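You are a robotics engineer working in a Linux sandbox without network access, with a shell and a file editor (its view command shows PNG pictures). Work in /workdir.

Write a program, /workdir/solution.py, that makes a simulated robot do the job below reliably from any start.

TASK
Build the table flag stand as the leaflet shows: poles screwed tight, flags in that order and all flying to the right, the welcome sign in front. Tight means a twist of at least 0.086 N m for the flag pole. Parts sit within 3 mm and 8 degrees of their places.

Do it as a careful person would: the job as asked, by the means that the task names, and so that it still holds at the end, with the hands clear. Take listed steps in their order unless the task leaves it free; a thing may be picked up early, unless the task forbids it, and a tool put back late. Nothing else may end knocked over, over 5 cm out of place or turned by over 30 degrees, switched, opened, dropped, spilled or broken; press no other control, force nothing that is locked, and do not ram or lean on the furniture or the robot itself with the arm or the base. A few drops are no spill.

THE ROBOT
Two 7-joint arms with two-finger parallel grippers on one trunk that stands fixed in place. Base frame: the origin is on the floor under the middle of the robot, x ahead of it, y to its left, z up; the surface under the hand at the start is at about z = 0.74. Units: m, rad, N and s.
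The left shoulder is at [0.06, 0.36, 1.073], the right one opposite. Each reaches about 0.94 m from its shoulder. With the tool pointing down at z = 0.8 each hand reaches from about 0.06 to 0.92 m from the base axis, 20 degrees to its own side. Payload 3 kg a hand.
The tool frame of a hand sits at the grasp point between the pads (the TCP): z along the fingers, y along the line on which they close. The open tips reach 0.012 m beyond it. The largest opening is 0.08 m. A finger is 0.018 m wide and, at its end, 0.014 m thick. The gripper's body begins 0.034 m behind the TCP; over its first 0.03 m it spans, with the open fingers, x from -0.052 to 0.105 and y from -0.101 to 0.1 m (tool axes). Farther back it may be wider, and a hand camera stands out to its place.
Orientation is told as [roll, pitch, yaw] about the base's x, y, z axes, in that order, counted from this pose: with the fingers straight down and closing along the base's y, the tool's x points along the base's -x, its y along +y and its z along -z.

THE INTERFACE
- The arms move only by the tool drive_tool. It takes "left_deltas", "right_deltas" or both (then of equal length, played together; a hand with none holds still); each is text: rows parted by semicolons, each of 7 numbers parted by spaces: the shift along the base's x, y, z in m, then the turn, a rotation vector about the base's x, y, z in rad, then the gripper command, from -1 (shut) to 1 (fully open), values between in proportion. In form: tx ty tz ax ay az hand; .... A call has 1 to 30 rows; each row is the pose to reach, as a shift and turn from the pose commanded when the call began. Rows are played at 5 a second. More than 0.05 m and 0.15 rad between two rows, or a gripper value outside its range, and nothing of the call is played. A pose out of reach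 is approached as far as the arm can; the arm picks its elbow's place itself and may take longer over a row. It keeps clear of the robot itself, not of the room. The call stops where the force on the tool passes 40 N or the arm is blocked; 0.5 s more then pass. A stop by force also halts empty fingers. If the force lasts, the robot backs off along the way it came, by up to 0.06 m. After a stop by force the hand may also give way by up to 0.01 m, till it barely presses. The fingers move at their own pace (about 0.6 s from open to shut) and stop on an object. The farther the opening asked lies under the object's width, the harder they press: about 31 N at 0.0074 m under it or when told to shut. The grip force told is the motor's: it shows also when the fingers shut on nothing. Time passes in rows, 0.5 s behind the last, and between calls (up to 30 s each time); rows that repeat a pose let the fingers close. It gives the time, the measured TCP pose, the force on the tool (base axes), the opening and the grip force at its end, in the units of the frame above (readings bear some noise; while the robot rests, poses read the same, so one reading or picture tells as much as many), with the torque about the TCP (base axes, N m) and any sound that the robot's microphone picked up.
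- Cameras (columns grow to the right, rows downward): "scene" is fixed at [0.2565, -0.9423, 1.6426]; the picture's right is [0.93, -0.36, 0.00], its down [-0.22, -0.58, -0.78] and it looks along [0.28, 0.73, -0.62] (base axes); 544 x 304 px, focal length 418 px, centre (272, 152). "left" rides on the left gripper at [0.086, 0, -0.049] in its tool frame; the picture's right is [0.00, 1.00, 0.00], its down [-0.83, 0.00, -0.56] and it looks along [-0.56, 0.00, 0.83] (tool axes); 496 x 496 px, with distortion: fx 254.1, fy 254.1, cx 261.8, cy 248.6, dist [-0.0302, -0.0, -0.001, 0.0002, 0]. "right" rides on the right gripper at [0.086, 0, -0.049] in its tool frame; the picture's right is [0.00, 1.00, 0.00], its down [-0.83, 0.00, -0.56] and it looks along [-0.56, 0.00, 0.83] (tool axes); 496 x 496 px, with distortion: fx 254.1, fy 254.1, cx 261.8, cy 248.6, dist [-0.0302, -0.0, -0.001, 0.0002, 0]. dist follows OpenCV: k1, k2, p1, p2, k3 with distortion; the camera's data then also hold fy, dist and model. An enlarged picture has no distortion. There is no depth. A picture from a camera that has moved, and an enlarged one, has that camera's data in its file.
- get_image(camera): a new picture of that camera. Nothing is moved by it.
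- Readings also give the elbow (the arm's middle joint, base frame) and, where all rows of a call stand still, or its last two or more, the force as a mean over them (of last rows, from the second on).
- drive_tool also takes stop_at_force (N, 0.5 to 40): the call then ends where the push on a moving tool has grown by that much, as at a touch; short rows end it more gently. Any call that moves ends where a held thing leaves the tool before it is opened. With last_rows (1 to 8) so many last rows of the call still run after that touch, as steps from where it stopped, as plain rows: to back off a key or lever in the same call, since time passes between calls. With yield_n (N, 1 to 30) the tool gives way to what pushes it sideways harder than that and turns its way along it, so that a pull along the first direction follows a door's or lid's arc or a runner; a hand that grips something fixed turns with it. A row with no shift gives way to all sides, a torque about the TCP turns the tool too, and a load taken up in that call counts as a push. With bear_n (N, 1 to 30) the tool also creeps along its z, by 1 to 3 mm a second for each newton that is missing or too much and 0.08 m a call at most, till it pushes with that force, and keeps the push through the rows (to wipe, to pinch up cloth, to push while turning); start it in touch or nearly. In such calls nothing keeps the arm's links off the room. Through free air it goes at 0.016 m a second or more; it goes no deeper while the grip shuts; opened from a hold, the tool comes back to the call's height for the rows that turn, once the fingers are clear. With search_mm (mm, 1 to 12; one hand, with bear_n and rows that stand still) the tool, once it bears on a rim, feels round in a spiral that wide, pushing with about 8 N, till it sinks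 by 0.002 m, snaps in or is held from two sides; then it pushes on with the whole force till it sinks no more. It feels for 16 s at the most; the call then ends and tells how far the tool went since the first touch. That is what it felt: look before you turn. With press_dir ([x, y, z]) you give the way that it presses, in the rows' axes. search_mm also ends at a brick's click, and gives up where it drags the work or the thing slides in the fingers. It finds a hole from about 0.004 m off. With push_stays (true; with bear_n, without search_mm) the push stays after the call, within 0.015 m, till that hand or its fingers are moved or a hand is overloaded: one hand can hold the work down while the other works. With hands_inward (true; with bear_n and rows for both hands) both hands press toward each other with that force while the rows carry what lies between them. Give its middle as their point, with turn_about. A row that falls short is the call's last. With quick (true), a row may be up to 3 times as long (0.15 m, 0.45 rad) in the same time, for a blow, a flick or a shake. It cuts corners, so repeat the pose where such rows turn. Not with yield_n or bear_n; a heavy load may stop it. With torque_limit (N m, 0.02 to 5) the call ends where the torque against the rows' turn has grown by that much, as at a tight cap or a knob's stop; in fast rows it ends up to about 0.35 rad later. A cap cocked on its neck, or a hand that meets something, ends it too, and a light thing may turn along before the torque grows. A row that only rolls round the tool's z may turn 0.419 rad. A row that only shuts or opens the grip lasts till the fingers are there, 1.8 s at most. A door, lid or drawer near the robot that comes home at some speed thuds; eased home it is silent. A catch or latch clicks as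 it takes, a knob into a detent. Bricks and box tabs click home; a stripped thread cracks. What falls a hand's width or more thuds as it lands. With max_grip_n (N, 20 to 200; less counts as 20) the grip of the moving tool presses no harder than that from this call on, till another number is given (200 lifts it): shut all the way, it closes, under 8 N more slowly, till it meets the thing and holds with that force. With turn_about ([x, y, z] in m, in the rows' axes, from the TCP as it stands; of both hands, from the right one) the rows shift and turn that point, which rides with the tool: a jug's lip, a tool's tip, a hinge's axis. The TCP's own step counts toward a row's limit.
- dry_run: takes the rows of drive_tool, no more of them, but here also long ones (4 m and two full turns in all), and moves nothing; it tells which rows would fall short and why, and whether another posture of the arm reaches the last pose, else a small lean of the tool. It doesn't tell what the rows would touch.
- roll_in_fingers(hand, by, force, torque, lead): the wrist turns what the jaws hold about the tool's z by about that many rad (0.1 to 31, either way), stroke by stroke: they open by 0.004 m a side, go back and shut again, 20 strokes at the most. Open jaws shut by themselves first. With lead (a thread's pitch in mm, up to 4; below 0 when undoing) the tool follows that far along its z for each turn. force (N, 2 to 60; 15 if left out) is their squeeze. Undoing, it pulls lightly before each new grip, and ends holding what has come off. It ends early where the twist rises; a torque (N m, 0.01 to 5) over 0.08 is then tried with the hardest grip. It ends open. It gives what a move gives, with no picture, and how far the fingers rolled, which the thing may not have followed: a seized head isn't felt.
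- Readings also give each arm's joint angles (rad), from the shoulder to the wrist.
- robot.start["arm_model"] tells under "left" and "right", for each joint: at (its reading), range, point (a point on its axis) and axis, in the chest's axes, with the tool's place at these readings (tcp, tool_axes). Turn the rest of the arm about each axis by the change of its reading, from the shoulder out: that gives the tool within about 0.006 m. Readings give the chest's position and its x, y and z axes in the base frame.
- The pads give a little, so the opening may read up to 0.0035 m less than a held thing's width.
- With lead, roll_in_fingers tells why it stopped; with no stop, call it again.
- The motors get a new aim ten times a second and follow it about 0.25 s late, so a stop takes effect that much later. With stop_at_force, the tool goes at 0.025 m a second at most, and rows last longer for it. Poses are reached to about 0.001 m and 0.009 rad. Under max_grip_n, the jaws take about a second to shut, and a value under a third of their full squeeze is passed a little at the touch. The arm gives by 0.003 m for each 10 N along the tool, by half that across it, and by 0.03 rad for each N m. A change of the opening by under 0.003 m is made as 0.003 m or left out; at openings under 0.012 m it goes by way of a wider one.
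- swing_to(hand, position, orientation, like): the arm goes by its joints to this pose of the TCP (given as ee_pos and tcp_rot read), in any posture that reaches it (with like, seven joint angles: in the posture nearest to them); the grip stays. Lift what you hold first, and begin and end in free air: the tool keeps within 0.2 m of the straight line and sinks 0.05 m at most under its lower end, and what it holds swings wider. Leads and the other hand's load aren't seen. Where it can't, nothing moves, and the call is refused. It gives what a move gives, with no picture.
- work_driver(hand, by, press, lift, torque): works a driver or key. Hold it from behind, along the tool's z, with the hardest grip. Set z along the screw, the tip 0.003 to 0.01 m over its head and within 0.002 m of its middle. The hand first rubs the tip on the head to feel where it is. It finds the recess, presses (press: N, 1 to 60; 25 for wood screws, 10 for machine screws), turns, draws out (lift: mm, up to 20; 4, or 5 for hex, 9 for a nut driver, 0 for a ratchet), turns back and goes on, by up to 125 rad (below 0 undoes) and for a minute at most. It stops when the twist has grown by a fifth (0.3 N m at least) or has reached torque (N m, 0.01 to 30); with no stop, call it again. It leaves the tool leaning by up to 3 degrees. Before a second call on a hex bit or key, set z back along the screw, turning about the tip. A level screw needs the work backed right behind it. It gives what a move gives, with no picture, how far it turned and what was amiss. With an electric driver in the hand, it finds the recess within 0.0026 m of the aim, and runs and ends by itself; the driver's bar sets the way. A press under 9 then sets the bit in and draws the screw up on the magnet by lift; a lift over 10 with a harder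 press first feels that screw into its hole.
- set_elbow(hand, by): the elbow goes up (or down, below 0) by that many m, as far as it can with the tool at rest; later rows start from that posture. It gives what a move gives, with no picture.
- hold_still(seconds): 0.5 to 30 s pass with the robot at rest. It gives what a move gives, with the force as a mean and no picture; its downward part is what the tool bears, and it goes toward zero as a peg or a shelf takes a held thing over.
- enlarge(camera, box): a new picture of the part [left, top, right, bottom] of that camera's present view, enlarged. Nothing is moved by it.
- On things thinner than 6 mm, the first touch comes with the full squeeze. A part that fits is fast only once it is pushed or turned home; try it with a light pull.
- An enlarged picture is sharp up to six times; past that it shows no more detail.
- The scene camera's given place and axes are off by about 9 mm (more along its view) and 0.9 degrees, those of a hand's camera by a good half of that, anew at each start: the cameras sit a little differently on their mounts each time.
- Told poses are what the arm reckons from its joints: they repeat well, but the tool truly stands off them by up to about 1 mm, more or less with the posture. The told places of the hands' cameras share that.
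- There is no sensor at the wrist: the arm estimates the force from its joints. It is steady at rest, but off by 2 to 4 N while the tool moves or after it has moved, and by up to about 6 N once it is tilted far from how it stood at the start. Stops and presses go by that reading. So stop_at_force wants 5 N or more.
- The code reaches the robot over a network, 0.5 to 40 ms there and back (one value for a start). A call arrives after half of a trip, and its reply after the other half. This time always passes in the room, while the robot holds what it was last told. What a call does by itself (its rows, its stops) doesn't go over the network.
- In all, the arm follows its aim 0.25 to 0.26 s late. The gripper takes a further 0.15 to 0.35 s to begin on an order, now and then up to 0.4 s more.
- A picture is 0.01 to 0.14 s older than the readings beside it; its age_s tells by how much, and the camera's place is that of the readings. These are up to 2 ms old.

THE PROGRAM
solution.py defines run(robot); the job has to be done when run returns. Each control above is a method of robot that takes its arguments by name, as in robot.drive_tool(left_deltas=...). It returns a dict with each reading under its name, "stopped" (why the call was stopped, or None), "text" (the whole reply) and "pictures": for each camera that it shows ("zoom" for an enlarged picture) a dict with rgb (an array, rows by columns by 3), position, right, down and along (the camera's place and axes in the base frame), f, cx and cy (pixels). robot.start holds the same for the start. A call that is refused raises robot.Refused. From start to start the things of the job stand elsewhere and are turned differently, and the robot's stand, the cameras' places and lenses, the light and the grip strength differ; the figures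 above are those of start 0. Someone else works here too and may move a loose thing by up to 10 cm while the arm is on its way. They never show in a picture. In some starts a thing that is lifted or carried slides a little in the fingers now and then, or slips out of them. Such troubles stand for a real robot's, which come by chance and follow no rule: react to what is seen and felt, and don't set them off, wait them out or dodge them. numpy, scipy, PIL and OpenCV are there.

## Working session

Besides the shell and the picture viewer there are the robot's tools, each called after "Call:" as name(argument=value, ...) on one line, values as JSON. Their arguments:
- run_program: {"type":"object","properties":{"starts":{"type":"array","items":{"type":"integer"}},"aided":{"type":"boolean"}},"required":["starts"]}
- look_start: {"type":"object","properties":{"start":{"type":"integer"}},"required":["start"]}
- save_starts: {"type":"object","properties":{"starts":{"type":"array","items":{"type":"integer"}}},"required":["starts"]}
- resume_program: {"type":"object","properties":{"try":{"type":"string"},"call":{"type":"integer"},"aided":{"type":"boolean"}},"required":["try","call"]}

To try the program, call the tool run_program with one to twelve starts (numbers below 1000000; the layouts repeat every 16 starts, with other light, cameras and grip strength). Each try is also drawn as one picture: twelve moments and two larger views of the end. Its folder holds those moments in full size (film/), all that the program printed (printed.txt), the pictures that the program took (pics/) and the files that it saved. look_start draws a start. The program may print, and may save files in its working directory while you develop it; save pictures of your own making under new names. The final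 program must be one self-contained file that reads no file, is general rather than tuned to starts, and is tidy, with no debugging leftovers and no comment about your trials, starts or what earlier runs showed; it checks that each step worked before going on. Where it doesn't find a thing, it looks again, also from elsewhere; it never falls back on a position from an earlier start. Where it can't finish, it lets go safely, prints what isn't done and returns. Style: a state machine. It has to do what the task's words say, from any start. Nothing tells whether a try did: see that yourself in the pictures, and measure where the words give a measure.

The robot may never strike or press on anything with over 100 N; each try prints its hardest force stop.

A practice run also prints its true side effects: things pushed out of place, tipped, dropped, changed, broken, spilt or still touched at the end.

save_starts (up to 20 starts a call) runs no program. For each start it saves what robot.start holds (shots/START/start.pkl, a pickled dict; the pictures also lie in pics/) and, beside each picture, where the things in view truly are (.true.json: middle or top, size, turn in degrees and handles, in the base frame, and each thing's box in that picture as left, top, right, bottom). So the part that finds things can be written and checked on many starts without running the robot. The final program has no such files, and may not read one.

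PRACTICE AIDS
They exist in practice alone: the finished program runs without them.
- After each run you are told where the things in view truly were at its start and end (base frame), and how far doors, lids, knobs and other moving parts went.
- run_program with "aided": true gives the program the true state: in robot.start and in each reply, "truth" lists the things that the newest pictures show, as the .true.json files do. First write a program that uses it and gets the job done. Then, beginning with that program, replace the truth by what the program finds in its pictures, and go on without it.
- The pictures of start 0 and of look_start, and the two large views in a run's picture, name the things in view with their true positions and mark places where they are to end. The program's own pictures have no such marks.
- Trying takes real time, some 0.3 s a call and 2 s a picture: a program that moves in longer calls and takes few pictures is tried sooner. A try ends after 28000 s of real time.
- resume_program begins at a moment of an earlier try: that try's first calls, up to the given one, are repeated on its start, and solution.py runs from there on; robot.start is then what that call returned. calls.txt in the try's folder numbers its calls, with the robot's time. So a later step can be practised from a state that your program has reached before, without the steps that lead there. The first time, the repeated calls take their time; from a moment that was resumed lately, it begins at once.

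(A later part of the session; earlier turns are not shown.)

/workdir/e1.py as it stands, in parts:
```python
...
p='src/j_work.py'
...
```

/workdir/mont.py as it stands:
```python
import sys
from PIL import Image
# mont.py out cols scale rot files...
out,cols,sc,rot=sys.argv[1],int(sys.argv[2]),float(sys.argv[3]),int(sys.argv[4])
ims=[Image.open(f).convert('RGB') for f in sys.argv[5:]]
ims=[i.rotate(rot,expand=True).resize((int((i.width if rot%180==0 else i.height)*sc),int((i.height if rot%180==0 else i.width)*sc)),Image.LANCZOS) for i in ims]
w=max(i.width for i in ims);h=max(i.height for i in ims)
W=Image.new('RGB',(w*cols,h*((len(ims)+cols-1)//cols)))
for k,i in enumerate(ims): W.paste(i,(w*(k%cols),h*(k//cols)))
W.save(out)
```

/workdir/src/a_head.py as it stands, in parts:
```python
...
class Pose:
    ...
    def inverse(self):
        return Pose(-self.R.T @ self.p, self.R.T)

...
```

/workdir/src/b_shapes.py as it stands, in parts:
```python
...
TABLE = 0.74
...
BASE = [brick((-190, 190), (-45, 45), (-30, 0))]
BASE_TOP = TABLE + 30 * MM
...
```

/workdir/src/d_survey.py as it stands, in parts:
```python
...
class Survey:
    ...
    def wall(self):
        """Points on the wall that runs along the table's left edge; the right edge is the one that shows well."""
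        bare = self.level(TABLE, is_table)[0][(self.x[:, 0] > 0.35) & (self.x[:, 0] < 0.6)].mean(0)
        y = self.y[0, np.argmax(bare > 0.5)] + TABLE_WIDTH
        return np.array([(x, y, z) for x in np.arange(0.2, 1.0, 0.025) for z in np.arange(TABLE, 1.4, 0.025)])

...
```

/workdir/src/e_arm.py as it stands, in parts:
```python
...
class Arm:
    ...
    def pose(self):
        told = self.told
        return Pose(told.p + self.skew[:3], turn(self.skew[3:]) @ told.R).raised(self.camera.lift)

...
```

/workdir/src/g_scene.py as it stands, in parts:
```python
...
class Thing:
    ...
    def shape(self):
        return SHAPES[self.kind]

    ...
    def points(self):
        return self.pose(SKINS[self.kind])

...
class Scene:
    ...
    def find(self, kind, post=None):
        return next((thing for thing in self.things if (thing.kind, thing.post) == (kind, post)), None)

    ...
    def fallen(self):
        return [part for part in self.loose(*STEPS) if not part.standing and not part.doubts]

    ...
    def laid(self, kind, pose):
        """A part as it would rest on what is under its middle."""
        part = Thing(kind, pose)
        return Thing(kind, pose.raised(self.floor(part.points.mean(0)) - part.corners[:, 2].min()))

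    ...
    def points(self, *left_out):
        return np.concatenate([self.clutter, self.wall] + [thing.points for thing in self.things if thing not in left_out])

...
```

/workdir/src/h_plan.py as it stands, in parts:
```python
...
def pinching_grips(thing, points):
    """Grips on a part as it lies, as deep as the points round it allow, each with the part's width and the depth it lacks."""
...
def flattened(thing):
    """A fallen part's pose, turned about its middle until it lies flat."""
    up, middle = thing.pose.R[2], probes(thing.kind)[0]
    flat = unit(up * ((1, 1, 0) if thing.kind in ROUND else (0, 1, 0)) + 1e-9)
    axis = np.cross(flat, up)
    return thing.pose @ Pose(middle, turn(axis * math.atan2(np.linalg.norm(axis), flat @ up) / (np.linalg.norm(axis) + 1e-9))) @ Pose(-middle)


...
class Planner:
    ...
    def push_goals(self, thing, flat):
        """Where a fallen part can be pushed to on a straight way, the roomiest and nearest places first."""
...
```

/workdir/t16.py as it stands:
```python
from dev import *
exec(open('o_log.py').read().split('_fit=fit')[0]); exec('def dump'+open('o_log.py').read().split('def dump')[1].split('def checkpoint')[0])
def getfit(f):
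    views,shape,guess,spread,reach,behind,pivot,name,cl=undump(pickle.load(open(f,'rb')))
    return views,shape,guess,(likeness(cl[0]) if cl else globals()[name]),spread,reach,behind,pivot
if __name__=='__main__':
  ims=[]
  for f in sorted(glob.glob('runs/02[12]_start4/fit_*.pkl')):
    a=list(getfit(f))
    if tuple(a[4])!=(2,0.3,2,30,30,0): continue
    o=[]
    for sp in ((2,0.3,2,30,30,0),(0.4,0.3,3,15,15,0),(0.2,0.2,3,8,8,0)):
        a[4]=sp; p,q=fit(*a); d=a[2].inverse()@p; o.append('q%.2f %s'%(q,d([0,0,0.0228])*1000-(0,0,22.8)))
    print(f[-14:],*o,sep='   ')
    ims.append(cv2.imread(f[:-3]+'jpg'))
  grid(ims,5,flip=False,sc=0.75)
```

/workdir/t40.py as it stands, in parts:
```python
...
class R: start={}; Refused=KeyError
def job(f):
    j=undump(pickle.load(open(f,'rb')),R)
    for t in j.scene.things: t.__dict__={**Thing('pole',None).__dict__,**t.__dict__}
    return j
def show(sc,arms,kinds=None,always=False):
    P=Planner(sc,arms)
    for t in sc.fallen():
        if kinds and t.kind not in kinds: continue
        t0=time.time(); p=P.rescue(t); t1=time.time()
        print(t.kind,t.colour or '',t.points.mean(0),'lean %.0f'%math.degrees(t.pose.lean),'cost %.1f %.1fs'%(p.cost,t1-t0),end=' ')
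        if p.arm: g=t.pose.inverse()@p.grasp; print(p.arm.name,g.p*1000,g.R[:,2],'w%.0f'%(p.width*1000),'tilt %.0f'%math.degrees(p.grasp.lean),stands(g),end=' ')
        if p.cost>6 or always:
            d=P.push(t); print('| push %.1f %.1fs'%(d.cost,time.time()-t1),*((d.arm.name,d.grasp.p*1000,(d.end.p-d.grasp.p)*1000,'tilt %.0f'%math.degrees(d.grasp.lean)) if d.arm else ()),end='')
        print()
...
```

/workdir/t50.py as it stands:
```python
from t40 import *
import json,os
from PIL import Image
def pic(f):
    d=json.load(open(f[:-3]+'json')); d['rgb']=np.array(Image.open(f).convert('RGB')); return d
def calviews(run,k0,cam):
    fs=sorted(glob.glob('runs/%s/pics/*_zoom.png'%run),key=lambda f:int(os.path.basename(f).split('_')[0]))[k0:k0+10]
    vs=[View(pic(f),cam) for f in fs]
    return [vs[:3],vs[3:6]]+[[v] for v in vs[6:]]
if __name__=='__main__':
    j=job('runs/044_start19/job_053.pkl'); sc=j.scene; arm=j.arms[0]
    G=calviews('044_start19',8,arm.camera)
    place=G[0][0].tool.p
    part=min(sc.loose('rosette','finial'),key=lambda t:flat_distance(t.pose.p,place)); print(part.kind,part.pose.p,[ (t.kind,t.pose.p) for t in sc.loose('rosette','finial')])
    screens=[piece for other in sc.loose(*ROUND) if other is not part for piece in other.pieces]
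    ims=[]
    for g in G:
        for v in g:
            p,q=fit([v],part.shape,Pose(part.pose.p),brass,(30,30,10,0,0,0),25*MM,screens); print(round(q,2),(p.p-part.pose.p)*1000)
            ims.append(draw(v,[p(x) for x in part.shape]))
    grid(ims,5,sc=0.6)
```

```bash
cd /workdir && cat > t79.py <<'EOF'
from t54 import *
from t40 import *
for n in (261,282):
    j=job('runs/052_start80/job_%d.pkl'%n); sc=j.scene
    for t in sc.things:
        if t.kind not in('stud','peg'): print(t.kind,t.colour,t.post,t.pose.p,round(math.degrees(t.pose.yaw)),'lean %.0f'%math.degrees(t.pose.lean), t.pose.R[:,2], t.fetched)
    print('wall',sc.wall[:,1].min() if len(sc.wall) else None,'clutter',len(sc.clutter))
    show(sc,j.arms,always=True)
    t=sc.fallen()[0]
    P=Planner(sc,j.arms)
    flat=sc.laid(t.kind,flattened(t))
    goals=P.push_goals(t,flat)
    print(len(goals),[(round(r,2),np.round(th.pose.p-flat.pose.p,3)) for r,th in goals[:8]])
    print(len(list(pinching_grips(t,sc.points(t)))))
    b=sc.find('base'); print('in base frame', b.pose.inverse()(t.corners).min(0), b.pose.inverse()(t.corners).max(0), b.shape[0].min(0), b.shape[0].max(0))
    c=sc.clutter; c=c[np.linalg.norm(c[:,:2]-t.pose.p[:2],axis=1)<0.1]; print('clutter near',len(c),c[:10])
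EOF
python t79.py; ls runs/052_start80/pics | sed -n 1,400p | awk -F_ '$1>215 && $1<265' | grep png | tr '\n' ' '
```

```text
base None None [0.59 0.05 0.77] -87 lean 0 [0. 0. 1.] False
block None None [0.68 0.36 0.75] -14 lean 0 [0. 0. 1.] False
rack None None [ 0.78 -0.07  0.76] -99 lean 0 [0. 0. 1.] False
pole None None [0.63 0.33 0.75] 0 lean 0 [0. 0. 1.] False
pole None None [0.65 0.4  0.75] 0 lean 0 [0. 0. 1.] False
pole None None [0.7  0.32 0.75] 0 lean 0 [0. 0. 1.] False
pole None None [0.72 0.39 0.75] 0 lean 0 [0. 0. 1.] False
flag green None [ 0.78 -0.07  0.76] -99 lean 0 [0. 0. 1.] False
flag red None [ 0.82 -0.07  0.76] -99 lean 0 [0. 0. 1.] False
flag yellow None [ 0.86 -0.08  0.76] -99 lean 0 [0. 0. 1.] False
flag blue None [ 0.9  -0.08  0.76] -99 lean 0 [0. 0. 1.] False
sign None None [ 0.73 -0.1   0.75] -99 lean 0 [0. 0. 1.] False
rosette None 1 [0.59 0.1  0.77] -12 lean 0 [0. 0. 1.] False
rosette None 3 [ 0.61 -0.1   0.77] 3 lean 0 [0. 0. 1.] False
rosette None 2 [ 0.6  -0.    0.77] 3 lean 0 [0. 0. 1.] False
rosette None 0 [0.59 0.2  0.77] 3 lean 0 [0. 0. 1.] False
finial None None [ 0.62 -0.33  0.74] 0 lean 0 [0. 0. 1.] False
finial None None [0.44 0.   0.74] 30 lean 0 [-0. -0.  1.] True
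finial None None [0.44 0.09 0.74] 90 lean 0 [-0.  0.  1.] True
finial None None [0.66 0.04 0.75] 110 lean 85 [-0.24  0.97  0.09] False
wall 0.7775000000000001 clutter 4788
finial  [0.65 0.06 0.75] lean 85 cost inf 0.1s | push inf 6.9s
65 [(np.float64(-3.0), array([0.07, 0.06, 0.  ])), (np.float64(-2.98), array([ 0.06, -0.  ,  0.  ])), (np.float64(-2.97), array([0.06, 0.01, 0.  ])), (np.float64(-2.88), array([0.08, 0.04, 0.  ])), (np.float64(-2.86), array([0.05, 0.03, 0.  ])), (np.float64(-2.81), array([ 0.06, -0.02,  0.  ])), (np.float64(-2.78), array([0.06, 0.1 , 0.  ])), (np.float64(-2.75), array([0.09, 0.02, 0.  ]))]
0
in base frame [-0.02  0.06 -0.03] [ 0.01  0.08 -0.01] [-0.19 -0.04 -0.03] [0.19 0.04 0.  ]
clutter near 0 []
base None None [0.59 0.05 0.77] -87 lean 0 [0. 0. 1.] False
block None None [0.68 0.36 0.75] -14 lean 0 [0. 0. 1.] False
rack None None [ 0.78 -0.07  0.76] -99 lean 0 [0. 0. 1.] False
pole None None [0.63 0.33 0.75] 0 lean 0 [0. 0. 1.] False
pole None None [0.65 0.4  0.75] 0 lean 0 [0. 0. 1.] False
pole None None [0.7  0.32 0.75] 0 lean 0 [0. 0. 1.] False
pole None None [0.72 0.39 0.75] 0 lean 0 [0. 0. 1.] False
flag green None [ 0.78 -0.07  0.76] -99 lean 0 [0. 0. 1.] False
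flag red None [ 0.82 -0.07  0.76] -99 lean 0 [0. 0. 1.] False
flag yellow None [ 0.86 -0.08  0.76] -99 lean 0 [0. 0. 1.] False
flag blue None [ 0.9  -0.08  0.76] -99 lean 0 [0. 0. 1.] False
sign None None [ 0.44 -0.09  0.74] -135 lean 0 [ 0. -0.  1.] True
rosette None 1 [0.59 0.1  0.77] -12 lean 0 [0. 0. 1.] False
rosette None 3 [ 0.61 -0.1   0.77] 3 lean 0 [0. 0. 1.] False
rosette None 2 [ 0.6  -0.    0.77] 3 lean 0 [0. 0. 1.] False
rosette None 0 [0.59 0.2  0.77] 3 lean 0 [0. 0. 1.] False
finial None None [ 0.62 -0.33  0.74] 0 lean 0 [0. 0. 1.] False
finial None None [0.44 0.   0.74] 30 lean 0 [-0. -0.  1.] True
finial None None [0.44 0.09 0.74] 90 lean 0 [-0.  0.  1.] True
finial None None [0.66 0.04 0.75] 110 lean 85 [-0.24  0.97  0.09] False
wall 0.7775000000000001 clutter 4788
finial  [0.65 0.06 0.75] lean 85 cost inf 0.1s | push inf 5.1s
65 [(np.float64(-3.0), array([0.07, 0.06, 0.  ])), (np.float64(-2.98), array([ 0.06, -0.  ,  0.  ])), (np.float64(-2.97), array([0.06, 0.01, 0.  ])), (np.float64(-2.89), array([ 0.06, -0.02,  0.  ])), (np.float64(-2.88), array([0.08, 0.04, 0.  ])), (np.float64(-2.86), array([0.05, 0.03, 0.  ])), (np.float64(-2.78), array([0.06, 0.1 , 0.  ])), (np.float64(-2.75), array([0.09, 0.02, 0.  ]))]
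0
in base frame [-0.02  0.06 -0.03] [ 0.01  0.08 -0.01] [-0.19 -0.04 -0.03] [0.19 0.04 0.  ]
clutter near 0 []
220_zoom.png 227_zoom.png 232_zoom.png 234_zoom.png 243_zoom.png 247_zoom.png 253_zoom.png 260_zoom.png 264_zoom.png 
```

```bash
cd /workdir && python mont.py v/m.png 4 0.8 0 runs/052_start80/fit_261_3[0-3].jpg && cat >> t79.py <<'EOF'
np.set_printoptions(precision=4,suppress=True)
print(b.pose.inverse()(t.pose([[0,0,0],[0,0,0.0228]])), t.pose([[0,0,0],[0,0,0.0228]]), BASE_TOP, TABLE, [ (p.min(0),p.max(0)) for p in BASE])
EOF
python t79.py | tail -5; grep -n finial runs/052_start80/printed.txt | tail -5; sed -n 1,60p src/b_shapes.py
```

```text
in base frame [-0.02  0.06 -0.03] [ 0.01  0.08 -0.01] [-0.19 -0.04 -0.03] [0.19 0.04 0.  ]
clutter near 0 []
[[ 0.0109  0.0699 -0.0234]
 [-0.0114  0.0657 -0.0213]] [[0.6588 0.0417 0.7466]
 [0.6533 0.0637 0.7487]] 0.77 0.74 [(array([-0.19 , -0.045, -0.03 ]), array([0.19 , 0.045, 0.   ]))]
631:  locate 1264 finial [0.66 0.05 0.74] (array([0.66, 0.04, 0.75]), 85)
632:   B finial  None [0.654, 0.058, 0.748] 110 lean 85 
634:!! 1264 CHOOSE: no finial can be brought to its post []
637:Not done: finial (1), sign (1)
640:SUM 1266 15 w3442 218!PUT_DOWN finial: slip; 343!FIT pole: the left arm did not arrive (it fell short); 723!CHOOSE finial: no finial can be brought to its post; 764!CHOOSE None: no finial can be brought to its post; 816!CHOOSE None: no finial can be brought to its post; 856!CHOOSE None: no finial can be brought to its post; 896!CHOOSE None: no finial can be brought to its post; 948!CHOOSE None: no finial can be brought to its post; 1000!CHOOSE None: no finial can be brought to its post; 1040!CHOOSE None: no finial can be brought to its post; 1080!CHOOSE None: no finial can be brought to its post; 1120!CHOOSE None: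 no finial can be brought to its post; 1160!CHOOSE None: no finial can be brought to its post; 1224!CHOOSE None: no finial can be brought to its post; 1264!CHOOSE None: no finial can be brought to its post

# ------------------------------------------------------------------ the parts
# A shape is a list of convex pieces, each given by its corners.

def lathe(*rings, sides=36):
    """A round piece from (radius, height) pairs in mm."""
    a = np.linspace(0, 2 * math.pi, sides, endpoint=False)
    return MM * np.concatenate([np.c_[r * np.cos(a), r * np.sin(a), np.full(sides, z)] for r, z in rings])


def brick(x, y, z):
    """A box from its limits in mm."""
    return MM * np.array(list(itertools.product(x, y, z)), float)


TABLE = 0.74
TABLE_WIDTH = 1.25
ROSETTE_HEIGHT = 9 * MM
ROSETTE = [lathe((17, 0), (17, 7.5), (15.5, 9))]
BALL_HEIGHT = 22.8 * MM
FINIAL = [lathe((6.6, 0), (6.6, 14), (4.6, 16)),
          lathe(*[(8 * math.cos(a), 22.8 + 8 * math.sin(a)) for a in np.linspace(-1.5, 1.5, 17)])]
POLE_LENGTH = 185 * MM
SHOULDER_HEIGHT = 115 * MM
POLE = [lathe((8, 0), (8, 28), (6, 32)), lathe((5.9, 32), (5.9, 115)), lathe((2.8, 115), (2.8, 182.6), (1.7, 185))]
FLAG_HEIGHT = 56 * MM
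FLAG = [lathe((5.65, 0), (5.65, 56)), brick((5, 85), (-0.7, 0.7), (0, 56))]
SIGN_HEIGHT = 36 * MM
SIGN = [brick((-60, 60), (-1.5, 1.5), (0, 36))]
SIGN_IN_SLOT = [brick((-60, 60), (-1.5, 1.5), (10, 36))]
SIGN_EDGE = [brick((-60, 60), (-1.5, 1.5), (36,))]

# The base's frame lies on its top face: x to the right and y to the back, seen from the front.
BASE = [brick((-190, 190), (-45, 45), (-30, 0))]
BASE_TOP = TABLE + 30 * MM
STUD_HEIGHT = 19.2 * MM
STUD = [lathe((3, 0), (3, 17.4), (2, 19.2))]
STUD_PLACES = MM * np.array([[x, 8.0, 0.0] for x in (-150, -50, 50, 150)])
THREAD_TURN = 25.0      # in rad, from where a pole rests on its stud until it is down
SLOT_PLACE = MM * np.array([0.0, -31.0, 0.0])
SLOT_DEPTH = 10 * MM

BLOCK = [brick((-70, 70), (-70, 70), (-6, 24))]
BLOCK_TOP = TABLE + 30 * MM
BLOCK_FLOOR = TABLE + 6 * MM
BLOCK_HOLES = MM * np.array([[x, y, 0.0] for x in (-35, 35) for y in (-35, 35)])

# The rack's frame lies at the foot of its first flag, with x along the flags and y to the back.
RACK = [brick((-25, 115), (-68, 143), (-16, 0))]
RACK_SURROUND = MM * np.array([(-37, -80, 0), (127, -80, 0), (127, 155, 0), (-37, 155, 0)])
RACK_TOP = TABLE + 16 * MM
PEG = [lathe((2.6, 0), (2.6, 25))]
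SIGN_IN_RACK = MM * np.array([45.0, -45.0, -10.0])

# As the leaflet shows them, from left to right.
FLAG_ORDER = ("blue", "yellow", "red", "green")

# Tints as (log red/green, log green/blue), counted from the grey of the table.
FLAG_TINTS = {"green": (-0.75, 0.48), "red": (1.08, 0.08), "yellow": (0.26, 1.42), "blue": (-0.33, -0.56)}
```

View /workdir/v/m.png

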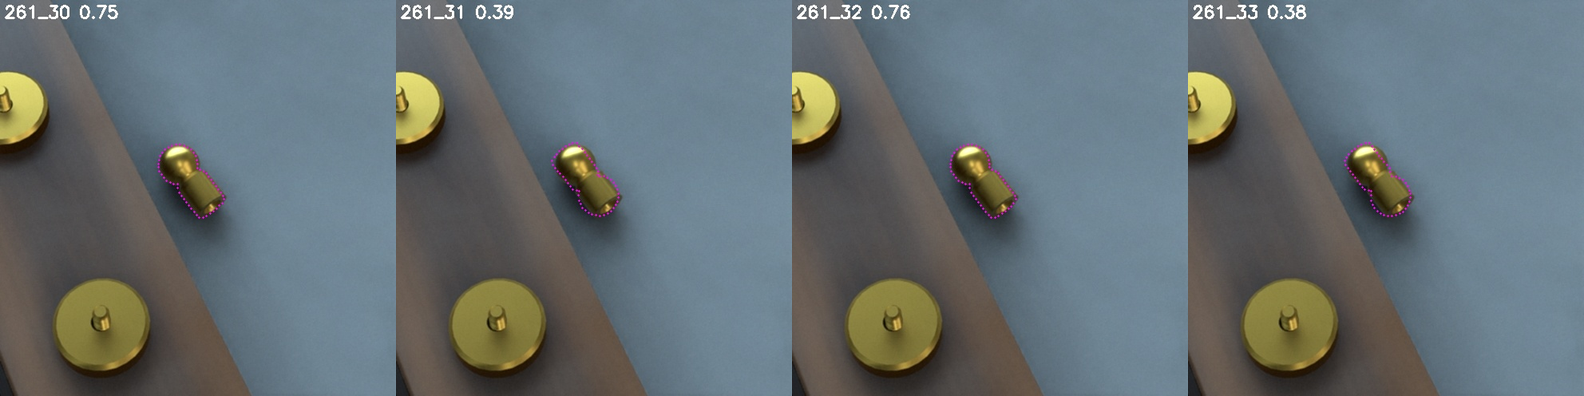

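```bash
cd /workdir && sed -n 1,330p src/j_work.py
```

```text
# ------------------------------------------------------------------ skills

# How far a part may shift (mm) and turn (mrad) in the fingers: across the pads, through them, and along its own z.
PLAY = {"rosette": (2, 0.3, 2, 5, 30, 0), "pole": (0.6, 0.3, 3, 5, 30, 0), "flag": (0.5, 0.3, 3, 5, 80, 40),
        "finial": (0.3, 0.3, 3, 15, 15, 0)}
SMALL_TURNS = sorted(np.arange(-6, 7) * 0.05, key=abs)      # by which a part may have turned on its post or in a pinch


class Worker:
    """The motions and measurements that the job is made of."""

    def __init__(self, robot):
        self.robot = robot
        self.arms = [Arm(robot, name) for name in HANDS]
        self.scene = Scene()
        self.planner = Planner(self.scene, self.arms)
        self.aim = None     # the arm that was sent somewhere last, and the pose
        self.load = None    # the part that is held
        self.holder = None  # the arm that holds it
        self.grip = None
        self.fumbles = 0    # the setbacks since it was taken

    @property
    def load_pose(self):
        return self.holder.pose @ self.grip.inverse()

    # -------- getting about

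    def hang(self, arm):
        """How far below the tool's point the hand and its load can reach."""
        if arm is not self.holder:
            return 0.06
        return max(0.06, np.linalg.norm(SKINS[self.load.kind] - self.grip.p, axis=1).max())

    def make_way(self, arm):
        for other in self.arms:
            if other is not arm:
                self.park(other)

    def travel(self, arm, goal):
        """Goes to a pose on a low way, if that has room, else over everything."""
        self.make_way(arm)
        self.aim = arm, goal
        if arm is self.holder:
            poses = self.planner.carry(arm, self.load, self.grip, goal)
        else:
            poses = arm.line(arm.pose, goal, Arm.NEAR)
            if flat_distance(arm.pose.p, goal.p) > 0.15 or effort(arm, poses, arm.asked, self.scene.points()) > EASY:
                poses = None
        arm.follow((poses or self.swing_over(arm, goal)) + [goal])

    def swing_over(self, arm, goal):
        """Rises and swings over everything until it stands above a pose.  Returns the way down to it."""
        first, last = (overhead(arm, pose, self.hang(arm)) for pose in (arm.pose, goal))
        stop = arm.play(arm.line(arm.pose, first, 0.025) + arm.line(first, arm.upright(first), Arm.TRAVEL))
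        if arm.pose.p[2] < first.p[2] - 0.02:
            raise Trouble(f"the {arm.name} arm could not rise ({stop})")
        arm.swing_to(arm.upright(last))
        return arm.line(arm.pose, last, Arm.TRAVEL) + arm.line(last, goal, 0.025)

    def aloft(self, arm, x, y, yaw=0.0):
        """Goes to a pose high over the table, unless it is there."""
        goal = arm.upright(overhead(arm, Pose([x, y, 1.12], tool_frame(yaw)), self.hang(arm)))
        if np.linalg.norm(arm.pose.p - goal.p) > 0.01:
            self.swing_over(arm, goal)

    def park(self, arm):
        wall = self.scene.wall[0, 1] if len(self.scene.wall) else 0.56
        self.aloft(arm, 0.36, min(0.6 * arm.side, wall - 0.16))

    def back_off(self, arm):
        """Takes the hand a little way out of whatever it was doing."""
        if arm.asked == 0 and not arm.loaded:
            arm.jaws(min(arm.opening + 16 * MM, Arm.OPEN))
        if arm.pose.p[2] < CRUISE + 0.11:
            away = arm.pose.raised(0.09) if arm.loaded and arm.pose.lean < 0.7 else backed(arm.pose, 0.09)
            arm.play(arm.line(arm.pose, away, 8 * MM))

    # -------- measuring

    def screens(self, views, thing):
        """The pieces of other things that may hide a thing, or be taken for it."""
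        def distances(other):
            return np.linalg.norm(other.points.mean(0) - [view.eye.p for view in views], axis=1)

        return [piece for other in self.scene.things if other is not thing and other.kind not in FIXTURES + ("peg",)
                and (other.golden and thing.golden or any(distances(other) < distances(thing))) for piece in other.pieces]

    def measure(self, views, thing, spread, reach, screens=None, guesses=None, pivot=ORIGIN, shape=None):
        """A thing's pose in some pictures, from the best of some guesses; Trouble if it isn't there."""
        screens, fits = self.screens(views, thing) if screens is None else screens, []
        for guess in guesses or [thing.pose]:
            fits.append(fit(views, shape or thing.shape, guess, thing.feature, spread, reach, screens, pivot))
            if fits[-1][1] > 0.95 and thing.kind != "sign":
                break
        pose, quality = max(fits, key=lambda found: found[1])
        thing.doubts = 0 if quality >= 0.5 else thing.doubts + 1
        if thing.doubts:
            raise Trouble(f"a {thing.kind} is not where it was expected")
        return pose

    def sight(self, arm, thing, reach):
        """Measures a standing thing from where the hand is."""
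        points = thing.points
        view = arm.look(points[points[:, 2] > points[:, 2].max() - 0.06], reach + (3 if thing.kind in ROUND else 12) * MM)
        spread = {"flag": (8, 8, 0.3, 3, 3, 100), "sign": (8, 8, 0.3, 3, 0, 20),
                  "pole": (5, 5, 0.3, 8, 8, 0)}.get(thing.kind, (8, 8, 0.2, 0, 0, 0))
        if thing.post is not None:      # its place is known, but it may sit too high
            spread = (1.5, 1.5, 3) + spread[3:]
        turns = {"flag": SMALL_TURNS, "sign": np.arange(-4, 5) * 0.025}.get(thing.kind, (0.0,))
        shape = SIGN_EDGE if thing.kind == "sign" else thing.shape
        peg = self.scene.peg_under(thing) if thing.kind == "flag" else None
        thing.pose = self.measure([view], thing, spread, reach, guesses=[spun(thing.pose, angle) for angle in turns], shape=shape)
        if peg:
            peg.pose = Pose(thing.pose.p)

    def sight_post(self, view, target):
        """Measures where a post stands, by its flag if it has one and then by its topmost part."""
        scene, post = self.scene, target.post
        flag, guess = scene.find("flag", post), target.pose
        screens = [piece for other in scene.things if other.post != post and other.golden or other is self.load
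                   for piece in other.pieces]
        if flag:
            found = self.measure([view], flag, (6, 6, 0.2, 0, 0, 60), 8 * MM, screens, [spun(flag.pose, angle) for angle in SMALL_TURNS])
            guess, flag.pose = guess.shifted(at_height(found.p - flag.pose.p, 0)), Pose(flag.pose.p, found.R)
            screens += [found(piece) for piece in flag.shape]
        tip = POLE_LENGTH * UP if target.kind == "pole" else np.zeros(3)
        lean = 3 if target.kind == "pole" else 0
        found = self.measure([view], target, (6, 6, 0.05, lean, lean, 0), (2 if flag else 8) * MM, screens, [guess], Pose(tip))
        scene.shift_post(post, found(tip) - target.pose(tip))

    def fit_load(self, views, axis, turns, play, shape, screens):
        """Measures how the held part sits in the fingers; it may have slid along an axis, and turned between the pads."""
        tool, part = self.holder.pose, self.load
        across = unit(np.cross(tool.R[:, 1], axis))
        frame = Pose(tool.p, np.c_[across, np.cross(axis, across), axis])
        own, fits = frame.inverse() @ self.load_pose, []
        for slide, (pitch, yaw) in itertools.product((0, 6 * MM, 12 * MM), turns):
            guess = frame.nudged([0, 0, -slide, 0, pitch, yaw]) @ own
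            left_out = [guess(piece) for piece in part.shape[len(shape):]]
            pose, quality = fit(views, shape, guess, part.feature, play, 6 * MM, screens + left_out, own.inverse())
            risen = (pose @ own.inverse()).p @ axis - tool.p @ axis     # a part does not slide up into the hand
            fits.append((quality - 0.1 * bool(fits) - 0.5 * ramp(risen, 5 * MM, 10 * MM), pose))
            if fits[-1][0] > 0.85:
                break
        quality, pose = max(fits, key=lambda found: found[0])
        if quality < 0.5:
            raise Trouble(f"the {part.kind} has shifted in the fingers")
        part.pose, self.grip = pose, pose.inverse() @ tool

    def check_load(self, views):
        """Measures the held part in pictures of its own hand."""
        part, turns = self.load, [(0, 0)]
        part.pose = self.load_pose
        if part.kind == "flag":
            droop = np.sign(-self.grip.R[1, 1] * (self.grip.p[0] - 0.045))
            turns = list(itertools.product((0, 0.15 * droop, 0.3 * droop), (0, -0.06, 0.06)))
        shape = part.shape[:1] if part.kind == "finial" else part.shape     # the ball mirrors the hand, and has no clear outline
        self.fit_load(views, part.pose.R[:, 2], turns, PLAY[part.kind], shape, self.screens(views, part))

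    def look_round(self, arm, points):
        """Pictures of some points under the hand: from where it is and, if it has room to turn, from the side."""
        views, room = [arm.look(points, 8 * MM)], self.scene.points()
        ways = [arm.line(arm.pose, spun(arm.pose, angle), Arm.NEAR) for angle in (1.3, -1.3, 0.8, -0.8)]
        cost, way = cheapest((effort(arm, way[::-3], arm.asked, room) - len(way) / 5, way) for way in ways)
        if cost < EASY:
            arm.follow(way)
            views.append(arm.look(points, 8 * MM))
        return views

    def check_seat(self, arm, part):
        """Measures a mounted part under the hand.  Returns how far it is too high, and turned."""
        seat = self.scene.seat(part.kind, part.post)
        if part.kind == "sign":
            views, shape, screens = [self.sight_slot(arm, part)], SIGN_IN_SLOT, []
            part.pose, spread = self.scene.seat(part.kind, part.post), (1, 0.4, 3, 80, 20, 3)
        else:
            views, shape, screens = self.look_round(arm, np.r_[part.points, seat(SKINS[part.kind])]), part.shape, None
            play, lean = (0.5, 2)[len(views) - 1], {"pole": 4, "flag": 10, "finial": 25}.get(part.kind, 0)
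            spread = (play, play, 3, lean, lean, 80 * (part.kind == "flag"))
        places = [part.pose] + [Pose(seat.p, part.pose.R)] * int(part.pose.p[2] > seat.p[2] + 4 * MM)
        guesses = [spun(pose, angle) for pose in places for angle in (SMALL_TURNS if part.kind == "flag" else (0,))]
        found = self.measure(views, part, spread, 6 * MM, screens, guesses, shape=shape)
        part.pose = Pose(found.p, yawed(found.yaw))
        return found.p[2] - seat.p[2], 0.0 if part.kind in ROUND else wrap(found.yaw - seat.yaw)

    def rack_risen(self, view):
        """Whether the rack has come up with the hand: it then hides the table round its place."""
        corners = self.scene.find("rack").pose(RACK_SURROUND)
        ring = np.concatenate([np.linspace(a, b, 40) for a, b in zip(corners, np.roll(corners, 1, 0))])
        pixels = np.float32(np.clip(view.project(ring), -9, 999))[None]
        clear = 1 - view.cover(view.hand_pieces())
        seen, wood = (cv2.remap(np.float32(mask), pixels, None, cv2.INTER_NEAREST).sum()
                      for mask in (clear, clear * is_light_wood(*view.tints())))
        return wood > 0.45 * (seen + 5)

    def look_at_load(self):
        points = self.load_pose(SKINS[self.load.kind])
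        return self.holder.look(np.r_[points, points - 10 * MM * UP], 10 * MM)

    def vantage(self, arm, poses, target):
        """Of some poses of the tool, a free one from which the target and the load show against a plain background."""
        tip = target.points[target.points[:, 2].argmax()]
        golden = np.concatenate([thing.points for thing in self.scene.things if thing.golden and thing is not self.load])
        golden = golden[np.linalg.norm(golden[:, :2] - target.pose.p[:2], axis=1) > 20 * MM]
        points = self.scene.points(self.load)

        def cost(pose):
            eye = (pose @ MOUNT).p
            rays = (golden - eye) / np.linalg.norm(golden - eye, axis=1, keepdims=True)
            apart = [np.linalg.norm(rays - unit(point - eye), axis=1).min() for point in (tip, (pose @ self.grip.inverse()).p)]
            return effort(arm, [pose], arm.asked, points) + 3 * math.exp(-apart[0] / 0.04) + 2 * math.exp(-apart[1] / 0.06)

        return min(poses, key=cost)

    # -------- taking and leaving

    def come_down(self, arm, goal, height):
        """Comes to a pose from straight above, ready to stop at a touch."""
        arm.move(goal.raised(height))
        for force in (9, 12):
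            if not arm.feel(goal.p - arm.pose.p, Arm.GENTLE, force):
                return arm.settle(goal, 0.6 * MM)
        raise Trouble("the fingers met something on their way down")

    def grasp(self, arm, thing, grasp):
        """Looks at a part from close by and shuts the fingers on it."""
        grip, expected = thing.pose.inverse() @ grasp, thing.pose
        arm.asked = WIDE[thing.kind]
        self.travel(arm, arm.pulled_in(grasp.raised(0.055)))
        self.sight(arm, thing, 14 * MM)
        if thing.kind == "pole":
            tip = POLE_LENGTH * UP
            thing.pose = Pose(thing.pose(tip) - tip, expected.R)
        grasp = Pose(thing.pose.p, yawed(thing.pose.yaw)) @ grip
        self.come_down(arm, grasp, thing.points[:, 2].max() - grasp.p[2] + 20 * MM)
        self.shut_on(arm, thing, grip, grasp)

    def shut_on(self, arm, thing, grip, grasp):
        """Shuts the fingers, which have been brought to a grasp, and makes the part their load."""
        if arm.jaws(0.0):       # the tips have caught on the floor
            arm.move(backed(arm.pose, MM))
            arm.jaws(0.0)
        if not arm.holds():
            thing.doubts += thing is not self.load
            raise Trouble(f"the fingers missed the {thing.kind}")
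        if self.holder:
            self.holder.loaded = False
        self.grip = grip @ Pose(grasp.inverse()(arm.pose.p) * (1, 0, 1))     # the pads centre the part
        self.load, self.holder, self.fumbles, arm.loaded = thing, arm, 0, True

    def take(self, arm, thing, grasp):
        on_peg = self.scene.peg_under(thing)
        self.grasp(arm, thing, grasp)
        arm.move(arm.pose.raised({"flag": 0.05, "pole": 0.04, "sign": 0.02}.get(thing.kind, 0.03)), 8 * MM)
        if thing.kind != "sign":
            view = self.look_at_load()
            if on_peg and self.rack_risen(view):
                self.let_down()
                raise Trouble(f"the {thing.kind} is jammed on its peg")
            self.check_load([view])

    def unload(self, pose, post=None):
        """Notes that the held part now rests at a pose, on the table or on a post."""
        self.load.pose, self.load.post, self.holder.loaded = pose, post, False
        self.load = self.holder = self.grip = None

    def lose_load(self):
        """Notes that the held part has gone down from where it was: onto its post, or astray."""
        part = self.load
        self.unload(self.load_pose)
        part.post, part.fetched, part.pushes = self.scene.post_under(part), False, 0
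        if part.post is None:
            part.pose, part.doubts = part.pose.raised(TABLE - part.points[:, 2].min()), 1
        else:
            part.pose = self.scene.seat(part.kind, part.post)

    def check_hold(self):
        arm = self.holder
        arm.loaded = False
        arm.jaws(0.0)
        arm.loaded = arm.holds()
        if not arm.loaded:
            self.lose_load()

    def lower(self, level, step):
        """Lowers the held part until its foot is at a level, or rests on something.  Returns what is missing."""
        for force in (8, 11):
            way = self.load_pose.p[2] - level
            if way > 0.8 * MM:
                self.holder.feel(-way * UP, step, force)
        return self.load_pose.p[2] - level

    def put_down(self):
        """Stands the held part on the table, where it can be taken again for its post."""
        arm, part = self.holder, self.load
        pose = self.planner.put_down(arm, part, self.grip)
        over = pose.raised(0.035 + abs(self.grip.p[0]) / 2)     # a plate that is held off its middle may droop
        self.travel(arm, over @ self.grip)
        if part.kind != "sign":
            self.check_load([self.look_at_load()])
        arm.move(over.raised(-0.01) @ self.grip, 8 * MM)
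        if self.lower(TABLE + 5 * MM, 2 * MM) < 2 * MM:
            self.lower(TABLE + (-1.5 if part.kind == "sign" else 0.1) * MM, Arm.CREEP)     # the sign's height is not measured
        self.unload(Pose(at_height(self.load_pose.p, TABLE), yawed(self.load_pose.yaw)))
        part.fetched = True
        for _ in range(0 if part.kind in ROUND else 2):     # a plate on its edge falls over if it is let go at once
            arm.jaws(arm.opening + 3.3 * MM)
        arm.jaws(WIDE[part.kind])
        arm.move(arm.pose.raised(0.055), 10 * MM)
        self.sight(arm, part, 8 * MM)

    def swing(self, flag, angle):
        """Pushes a flag round on its peg, until its panel is within reach."""
        goal = flag.pose.yaw + angle
        _, arm, poses = self.planner.swing_stroke(flag, angle)
        arm.asked = 0.0
        self.travel(arm, arm.pulled_in(poses[0].raised(0.055)))
        expected = flag.pose
        self.sight(arm, flag, 14 * MM)
        mend = Pose(flag.pose.p, yawed(flag.pose.yaw)) @ expected.inverse()
        poses = [Pose(mend(pose.p), pose.R) for pose in poses]
        self.come_down(arm, poses[0], 18 * MM)
        arm.follow(poses, stop_at_force=14)
        flag.pose = Pose(flag.pose.p, yawed(goal))
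        off = 4 * MM * flag.pose.R[:, 1]
        arm.follow([arm.pose.shifted(off)] + arm.line(arm.pose.shifted(off), arm.pose.shifted(off + 0.055 * UP), Arm.NEAR))
        self.sight(arm, flag, 8 * MM)
```

```bash
cd /workdir && sed -n 330,570p src/j_work.py
```

```text
        self.sight(arm, flag, 8 * MM)

    # -------- rescuing

    def reach_in(self, arm, grasp):
        """Comes to a grasp along the fingers.  If their tips are near a floor there, they feel for it and stay just off it."""
        ready, gap = backed(grasp, 25 * MM), box_gap(grasp, finger_boxes(arm.asked), floor=self.scene.floor(grasp.p))
        beyond = max(gap, 0) + 2.5 * MM if gap < 3 * MM else 0.0
        arm.move(ready, 10 * MM)
        arm.settle(ready, 0.6 * MM)
        for force, back, step in ((9, 6 * MM, Arm.GENTLE), (7, -beyond, Arm.CREEP), (10, 1.5 * MM, Arm.CREEP)):
            if grasp.inverse()(arm.pose.p)[2] < -back - 0.5 * MM:
                arm.feel(backed(grasp, back).p - arm.pose.p, step, force)
        deepest = arm.pose
        if grasp.inverse()(deepest.p)[2] < -4.5 * MM:
            raise Trouble("the fingers met something on their way in")
        for _ in range(6 if beyond else 0):
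            if arm.pose.p[2] < deepest.p[2] + 0.3 * MM:
                arm.move(arm.pose.raised(0.6 * MM))

    def pick_up(self, arm, thing, grasp, width):
        """Looks at a fallen part from close by, pinches it and lifts it."""
        grip, level = thing.pose.inverse() @ grasp, thing.pose.inverse() @ Pose(grasp.p)
        arm.asked = width + PINCH_ROOM
        self.travel(arm, arm.pulled_in(backed(grasp, 0.06)))
        thing.pose = self.measure([arm.look(thing.points, 10 * MM)], thing, (4, 4, 0.3, 5, 5, 40), 6 * MM, pivot=level)
        grasp = thing.pose @ grip
        if abs(slope := grasp.R[2, 1]) < 0.07:      # both tips have to come close to the floor
            grasp = Pose(grasp.p, turn(slope * unit(np.cross(UP, grasp.R[:, 1]))) @ grasp.R)
        self.reach_in(arm, grasp)
        self.shut_on(arm, thing, grip, grasp)
        if abs(arm.opening + MM - width) > 3.5 * MM:
            self.lose_load()
            raise Trouble(f"the fingers have a wrong hold of the {thing.kind}")
        arm.move(arm.pose.raised(0.05), 6 * MM)

    def push(self, arm, thing, start, end):
        """Pushes or drags a fallen part along with shut fingers, as far as it goes with ease."""
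        arm.asked, way = 0.0, end.p - start.p
        self.travel(arm, arm.pulled_in(backed(start, 0.06)))
        thing.doubts, thing.pushes = 1, thing.pushes + 1
        self.reach_in(arm, start)
        if footprint_depth(thing.corners, start([[0, 0, 12 * MM]]))[0] > 10 * MM:
            arm.feel(-8 * MM * UP)
            arm.play([arm.pose] * 3 + arm.line(arm.pose, arm.pose.shifted(way), Arm.GENTLE), bear_n=6)
            clear = arm.pose.raised(4 * MM)
        else:
            arm.feel(way, Arm.GENTLE, 9)
            clear = arm.pose.shifted(-3 * MM * unit(way))
        thing.pose = thing.pose.shifted(at_height(arm.pose.p - start.p, 0))
        arm.follow([clear] + arm.line(clear, backed(clear, 0.06), 8 * MM))

    def hand_over(self):
        """Lets the other hand take the held part from above, so that it can be stood up."""
        giver, part = self.holder, self.load
        taker = next(arm for arm in self.arms if arm is not giver)
        pose, take = self.planner.hand_over(giver, taker, part, self.grip)
        self.travel(giver, pose @ self.grip)
        taker.asked, grasp = WIDE[part.kind], self.load_pose @ take
        self.aim = taker, grasp @ Pose([0, -0.025, -0.06])
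        taker.follow(self.swing_over(taker, backed(grasp, 0.15)))
        if part.kind != "sign":     # it can't slide far in a pinch by its edges, and shows badly against the white hand
            views = []
            for side in (-0.025, 0.025):
                taker.move(grasp @ Pose([0, side, -0.06]))
                views.append(taker.look(self.load_pose(SKINS[part.kind]), 15 * MM))
            tips = [giver.pose(piece) for piece in box_pieces(finger_boxes(giver.opening)[::2])]
            turns = [(pitch, 0) for pitch in SMALL_TURNS]
            self.fit_load(views, -giver.pose.R[:, 2], turns, (3, 2, 3, 20, 80, 20), part.shape, tips)
            grasp = self.load_pose @ take
        taker.move(backed(grasp, 0.06))
        self.reach_in(taker, grasp)
        self.shut_on(taker, part, take, grasp)
        giver.jaws(giver.opening + PINCH_ROOM)
        giver.move(backed(giver.pose, 0.04), 5 * MM, stop_at_force=12)
        giver.move(backed(giver.pose, 0.11))

    def lay_down(self):
        """Lays the held part on the table, however it sits in the fingers."""
        arm = self.holder
        self.travel(arm, self.planner.lay_down(arm, self.load, self.grip).raised(self.hang(arm)))
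        self.let_down()

    def let_down(self):
        """Lowers the held part onto whatever is under it, and leaves it there."""
        arm = self.holder
        arm.play(arm.line(arm.pose, arm.pose.raised(TABLE - arm.pose.p[2]), Arm.GENTLE), stop_at_force=9)
        self.lose_load()
        self.back_off(arm)

    # -------- fitting

    def line_up(self, post):
        """Brings the held part just over its post, by a picture that shows both.  Returns the pose of its seat."""
        arm, part, scene = self.holder, self.load, self.scene
        kind = part.kind
        cost, seated = self.planner.delivery(arm, kind, self.grip, post, part)
        if cost == math.inf:
            raise Trouble(f"the {kind} can't be brought to its post")
        axes = yawed((seated @ self.grip.inverse()).yaw)
        entry = ENTRIES[kind] - SEATS[kind]
        target = scene.find({"rosette": "stud", "pole": "rosette"}.get(kind, "pole"), post)
        over = Pose(scene.seat(kind, post).p, axes).raised(entry + 20 * MM) @ self.grip
        self.travel(arm, self.vantage(arm, [over @ Pose([0, y, 0]) for y in (-0.02, 0.02, -0.03, 0.03, -0.04, 0.04)], target))

        part.pose = self.load_pose
        own = SKINS[kind]
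        foot = part.pose(own[(own[:, 2] < 0.06) & (np.linalg.norm(own[:, :2], axis=1) < 0.02)])
        top = target.points[target.points[:, 2] > target.points[:, 2].max() - 0.025]
        view = arm.look(np.r_[foot, top], 9 * MM)
        self.check_load([view] if kind == "rosette" else [view, self.look_at_load()])
        self.sight_post(view, target)
        seat = Pose(scene.seat(kind, post).p, axes)
        if kind == "pole":
            over = view.tool.shifted(seat.raised(entry).p - part.pose.p)
        else:
            over = seat.raised(entry) @ self.grip
        high, low = over.raised(15 * MM), over.raised(2 * MM)
        arm.follow(arm.line(arm.pose, high, Arm.NEAR) + arm.line(high, low, 7 * MM))
        arm.settle(low, point=self.grip.inverse().p)
        return seat

    def thread_on(self, post):
        """Gets the held part's hole onto its post.  Returns the pose of its seat."""
        arm, kind = self.holder, self.load.kind
        inside = BASE_TOP + ENTRIES[kind] - 4 * MM
        for attempt in range(3):
            seat = self.line_up(post)
            arm.feel(-8 * MM * UP)
            if self.load_pose.p[2] > inside:
                arm.play([arm.pose] * 6, bear_n=5, **({"search_mm": 3} if attempt else {}))
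            if self.load_pose.p[2] < inside:
                return seat
            arm.move(arm.pose.raised(20 * MM))
        raise Trouble(f"the {kind} does not go onto its post")

    def drive_home(self, seat, post):
        """Brings the held part, which is on its post, down to its seat and leaves it there."""
        arm, part = self.holder, self.load
        if part.kind == "finial":
            arm.play([arm.pose] * 10, bear_n=20)
        elif part.kind != "pole":
            missing = self.lower(seat.p[2] + 0.5 * MM, Arm.GENTLE)
            if missing > ENTRIES[part.kind] - SEATS[part.kind] - 9 * MM:
                raise Trouble(f"the {part.kind} sticks on its post")
            if missing > 4 * MM:    # it is jammed in the fingers; once let go it lines up with its post
                seat = seat.raised(missing)
        self.unload(seat, post)
        if part.kind == "pole":
            self.spin(arm, part)
        arm.jaws(WIDE[part.kind])
        arm.move(arm.pose.raised(0.05), 10 * MM)

    def spin(self, arm, pole):
        """Spins a pole down its thread by its tip, until the twist rises."""
        for _ in range(4):
            stop = arm.call(self.robot.roll_in_fingers, hand=arm.name, by=31, force=30, torque=0.1, lead=1.0)
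            arm.asked = arm.opening
            pole.spun += arm.reply.get("fingers rolled", 0.0)
            if stop and "twist" not in stop and "too hard" not in stop:
                raise Trouble(f"the pole could not be spun ({stop})")
            if pole.spun > (0.5 if stop else 1.4) * THREAD_TURN:     # weak fingers slip on the tip before the twist rises
                return
            if stop:    # the thread has caught too soon
                arm.call(self.robot.roll_in_fingers, hand=arm.name, by=-pole.spun - 1, force=30, lead=-1.0)
                pole.spun = 0.0
        raise Trouble("the pole does not run down its thread")

    def reseat(self, arm, part, grasp):
        """Takes hold of a part that sits badly on its post, turns it the right way and drives it home."""
        post = part.post
        self.grasp(arm, part, grasp)
        seat, pose = self.scene.seat(part.kind, post), self.load_pose
        angle = wrap(seat.yaw - pose.yaw) if part.kind == "flag" else 0.0
        arm.follow([spun(pose, share * angle) @ self.grip for share in np.linspace(0, 1, 2 + int(abs(angle) / 0.08))])
        self.drive_home(seat, post)

    def sight_slot(self, arm, sign):
        """A picture of the sign and of the slot, whose place is measured by the nearest rosette."""
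        scene = self.scene
        rosette = min((scene.find("rosette", post) for post in (1, 2)), key=lambda it: flat_distance(it.pose.p, (arm.pose @ MOUNT).p))
        view = arm.look(np.r_[sign.points, rosette.points], 8 * MM)
        shift = self.measure([view], rosette, (3, 3, 0.3, 0, 0, 0), 5 * MM, scene.find("pole", rosette.post).pieces).p - rosette.pose.p
        for post in POSTS:
            scene.shift_post(post, shift)
        return view

    def slot_in(self, post):
        """Sets the held sign's foot into the slot's mouth, and raises the sign until it drops in."""
        arm, sign, scene = self.holder, self.load, self.scene
        centred = grip_for("sign", 0.0 if self.grip.R[1, 1] > 0 else math.pi)
        self.travel(arm, backed(scene.slot @ LEANING_SIGN @ self.grip, 0.06))
        arm.move(backed(arm.pose, -0.045), 8 * MM)
        for attempt in range(5):
            sign.pose = self.load_pose
            view = self.sight_slot(arm, sign)
            sign.pose, clearness = edge_on_sign(view, view.tool @ centred.inverse())
            if clearness < 0.48:
                raise Trouble("the sign has shifted in the fingers")
            self.grip = sign.pose.inverse() @ view.tool
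            mouth = scene.slot @ LEANING_SIGN
            if attempt and np.all(np.abs(mouth.inverse()(sign.pose.p)) < (0.9 * MM, 1.3 * MM, 2 * MM)):
                break
            ready = backed(mouth @ self.grip, 5 * MM)
            arm.move(backed(arm.pose, 5 * MM * bool(attempt)))
            arm.move(ready, 5 * MM)
            arm.settle(ready)
            arm.feel(5.7 * MM * ready.R[:, 2], force=8)
        else:
            raise Trouble("the sign does not find the slot")
        poses = righting(scene.slot, self.grip)
        self.unload(scene.seat("sign", post), post)
        arm.jaws(WIDE["sign"])
        arm.follow(arm.line(arm.pose, poses[0], 2 * MM) + poses + poses[-1:] * 4, stop_at_force=15)
        arm.move(backed(arm.pose, 0.06), 8 * MM)

    def wrench(self, pole):
        """Tightens a pole by its thick shaft, where the fingers have twice the lever, until they slip."""
        for arm, stroke in self.planner.wrench_strokes(pole):
            arm.asked, outside = 30 * MM, withdrawn(stroke[0], 0.06)
            self.make_way(arm)
            way = self.swing_over(arm, outside)
            if arm.can_follow(way + arm.line(outside, stroke[0], Arm.NEAR) + stroke):
                break
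        else:
            raise Trouble("there is no room to tighten a pole")
        self.aim = arm, outside
        arm.follow(way + [outside])
        self.measure([arm.look(pole.points, 8 * MM)], pole, (3, 3, 3, 3, 3, 0), 6 * MM, [])
        for _ in range(2):
            arm.move(stroke[0], 10 * MM)
            arm.settle(stroke[0], 0.6 * MM)
            arm.jaws(0.0)
            if not 8 * MM < arm.opening < 14 * MM:
                raise Trouble("the fingers missed the pole's shaft")
            stop = arm.play([Pose(arm.pose.p, pose.R @ stroke[0].R.T @ arm.pose.R) for pose in stroke])
            arm.jaws(30 * MM)
            if stop:
                raise Trouble(f"the tightening stroke was cut short ({stop})")
        arm.move(stroke[0], 10 * MM)
        arm.move(outside)
```

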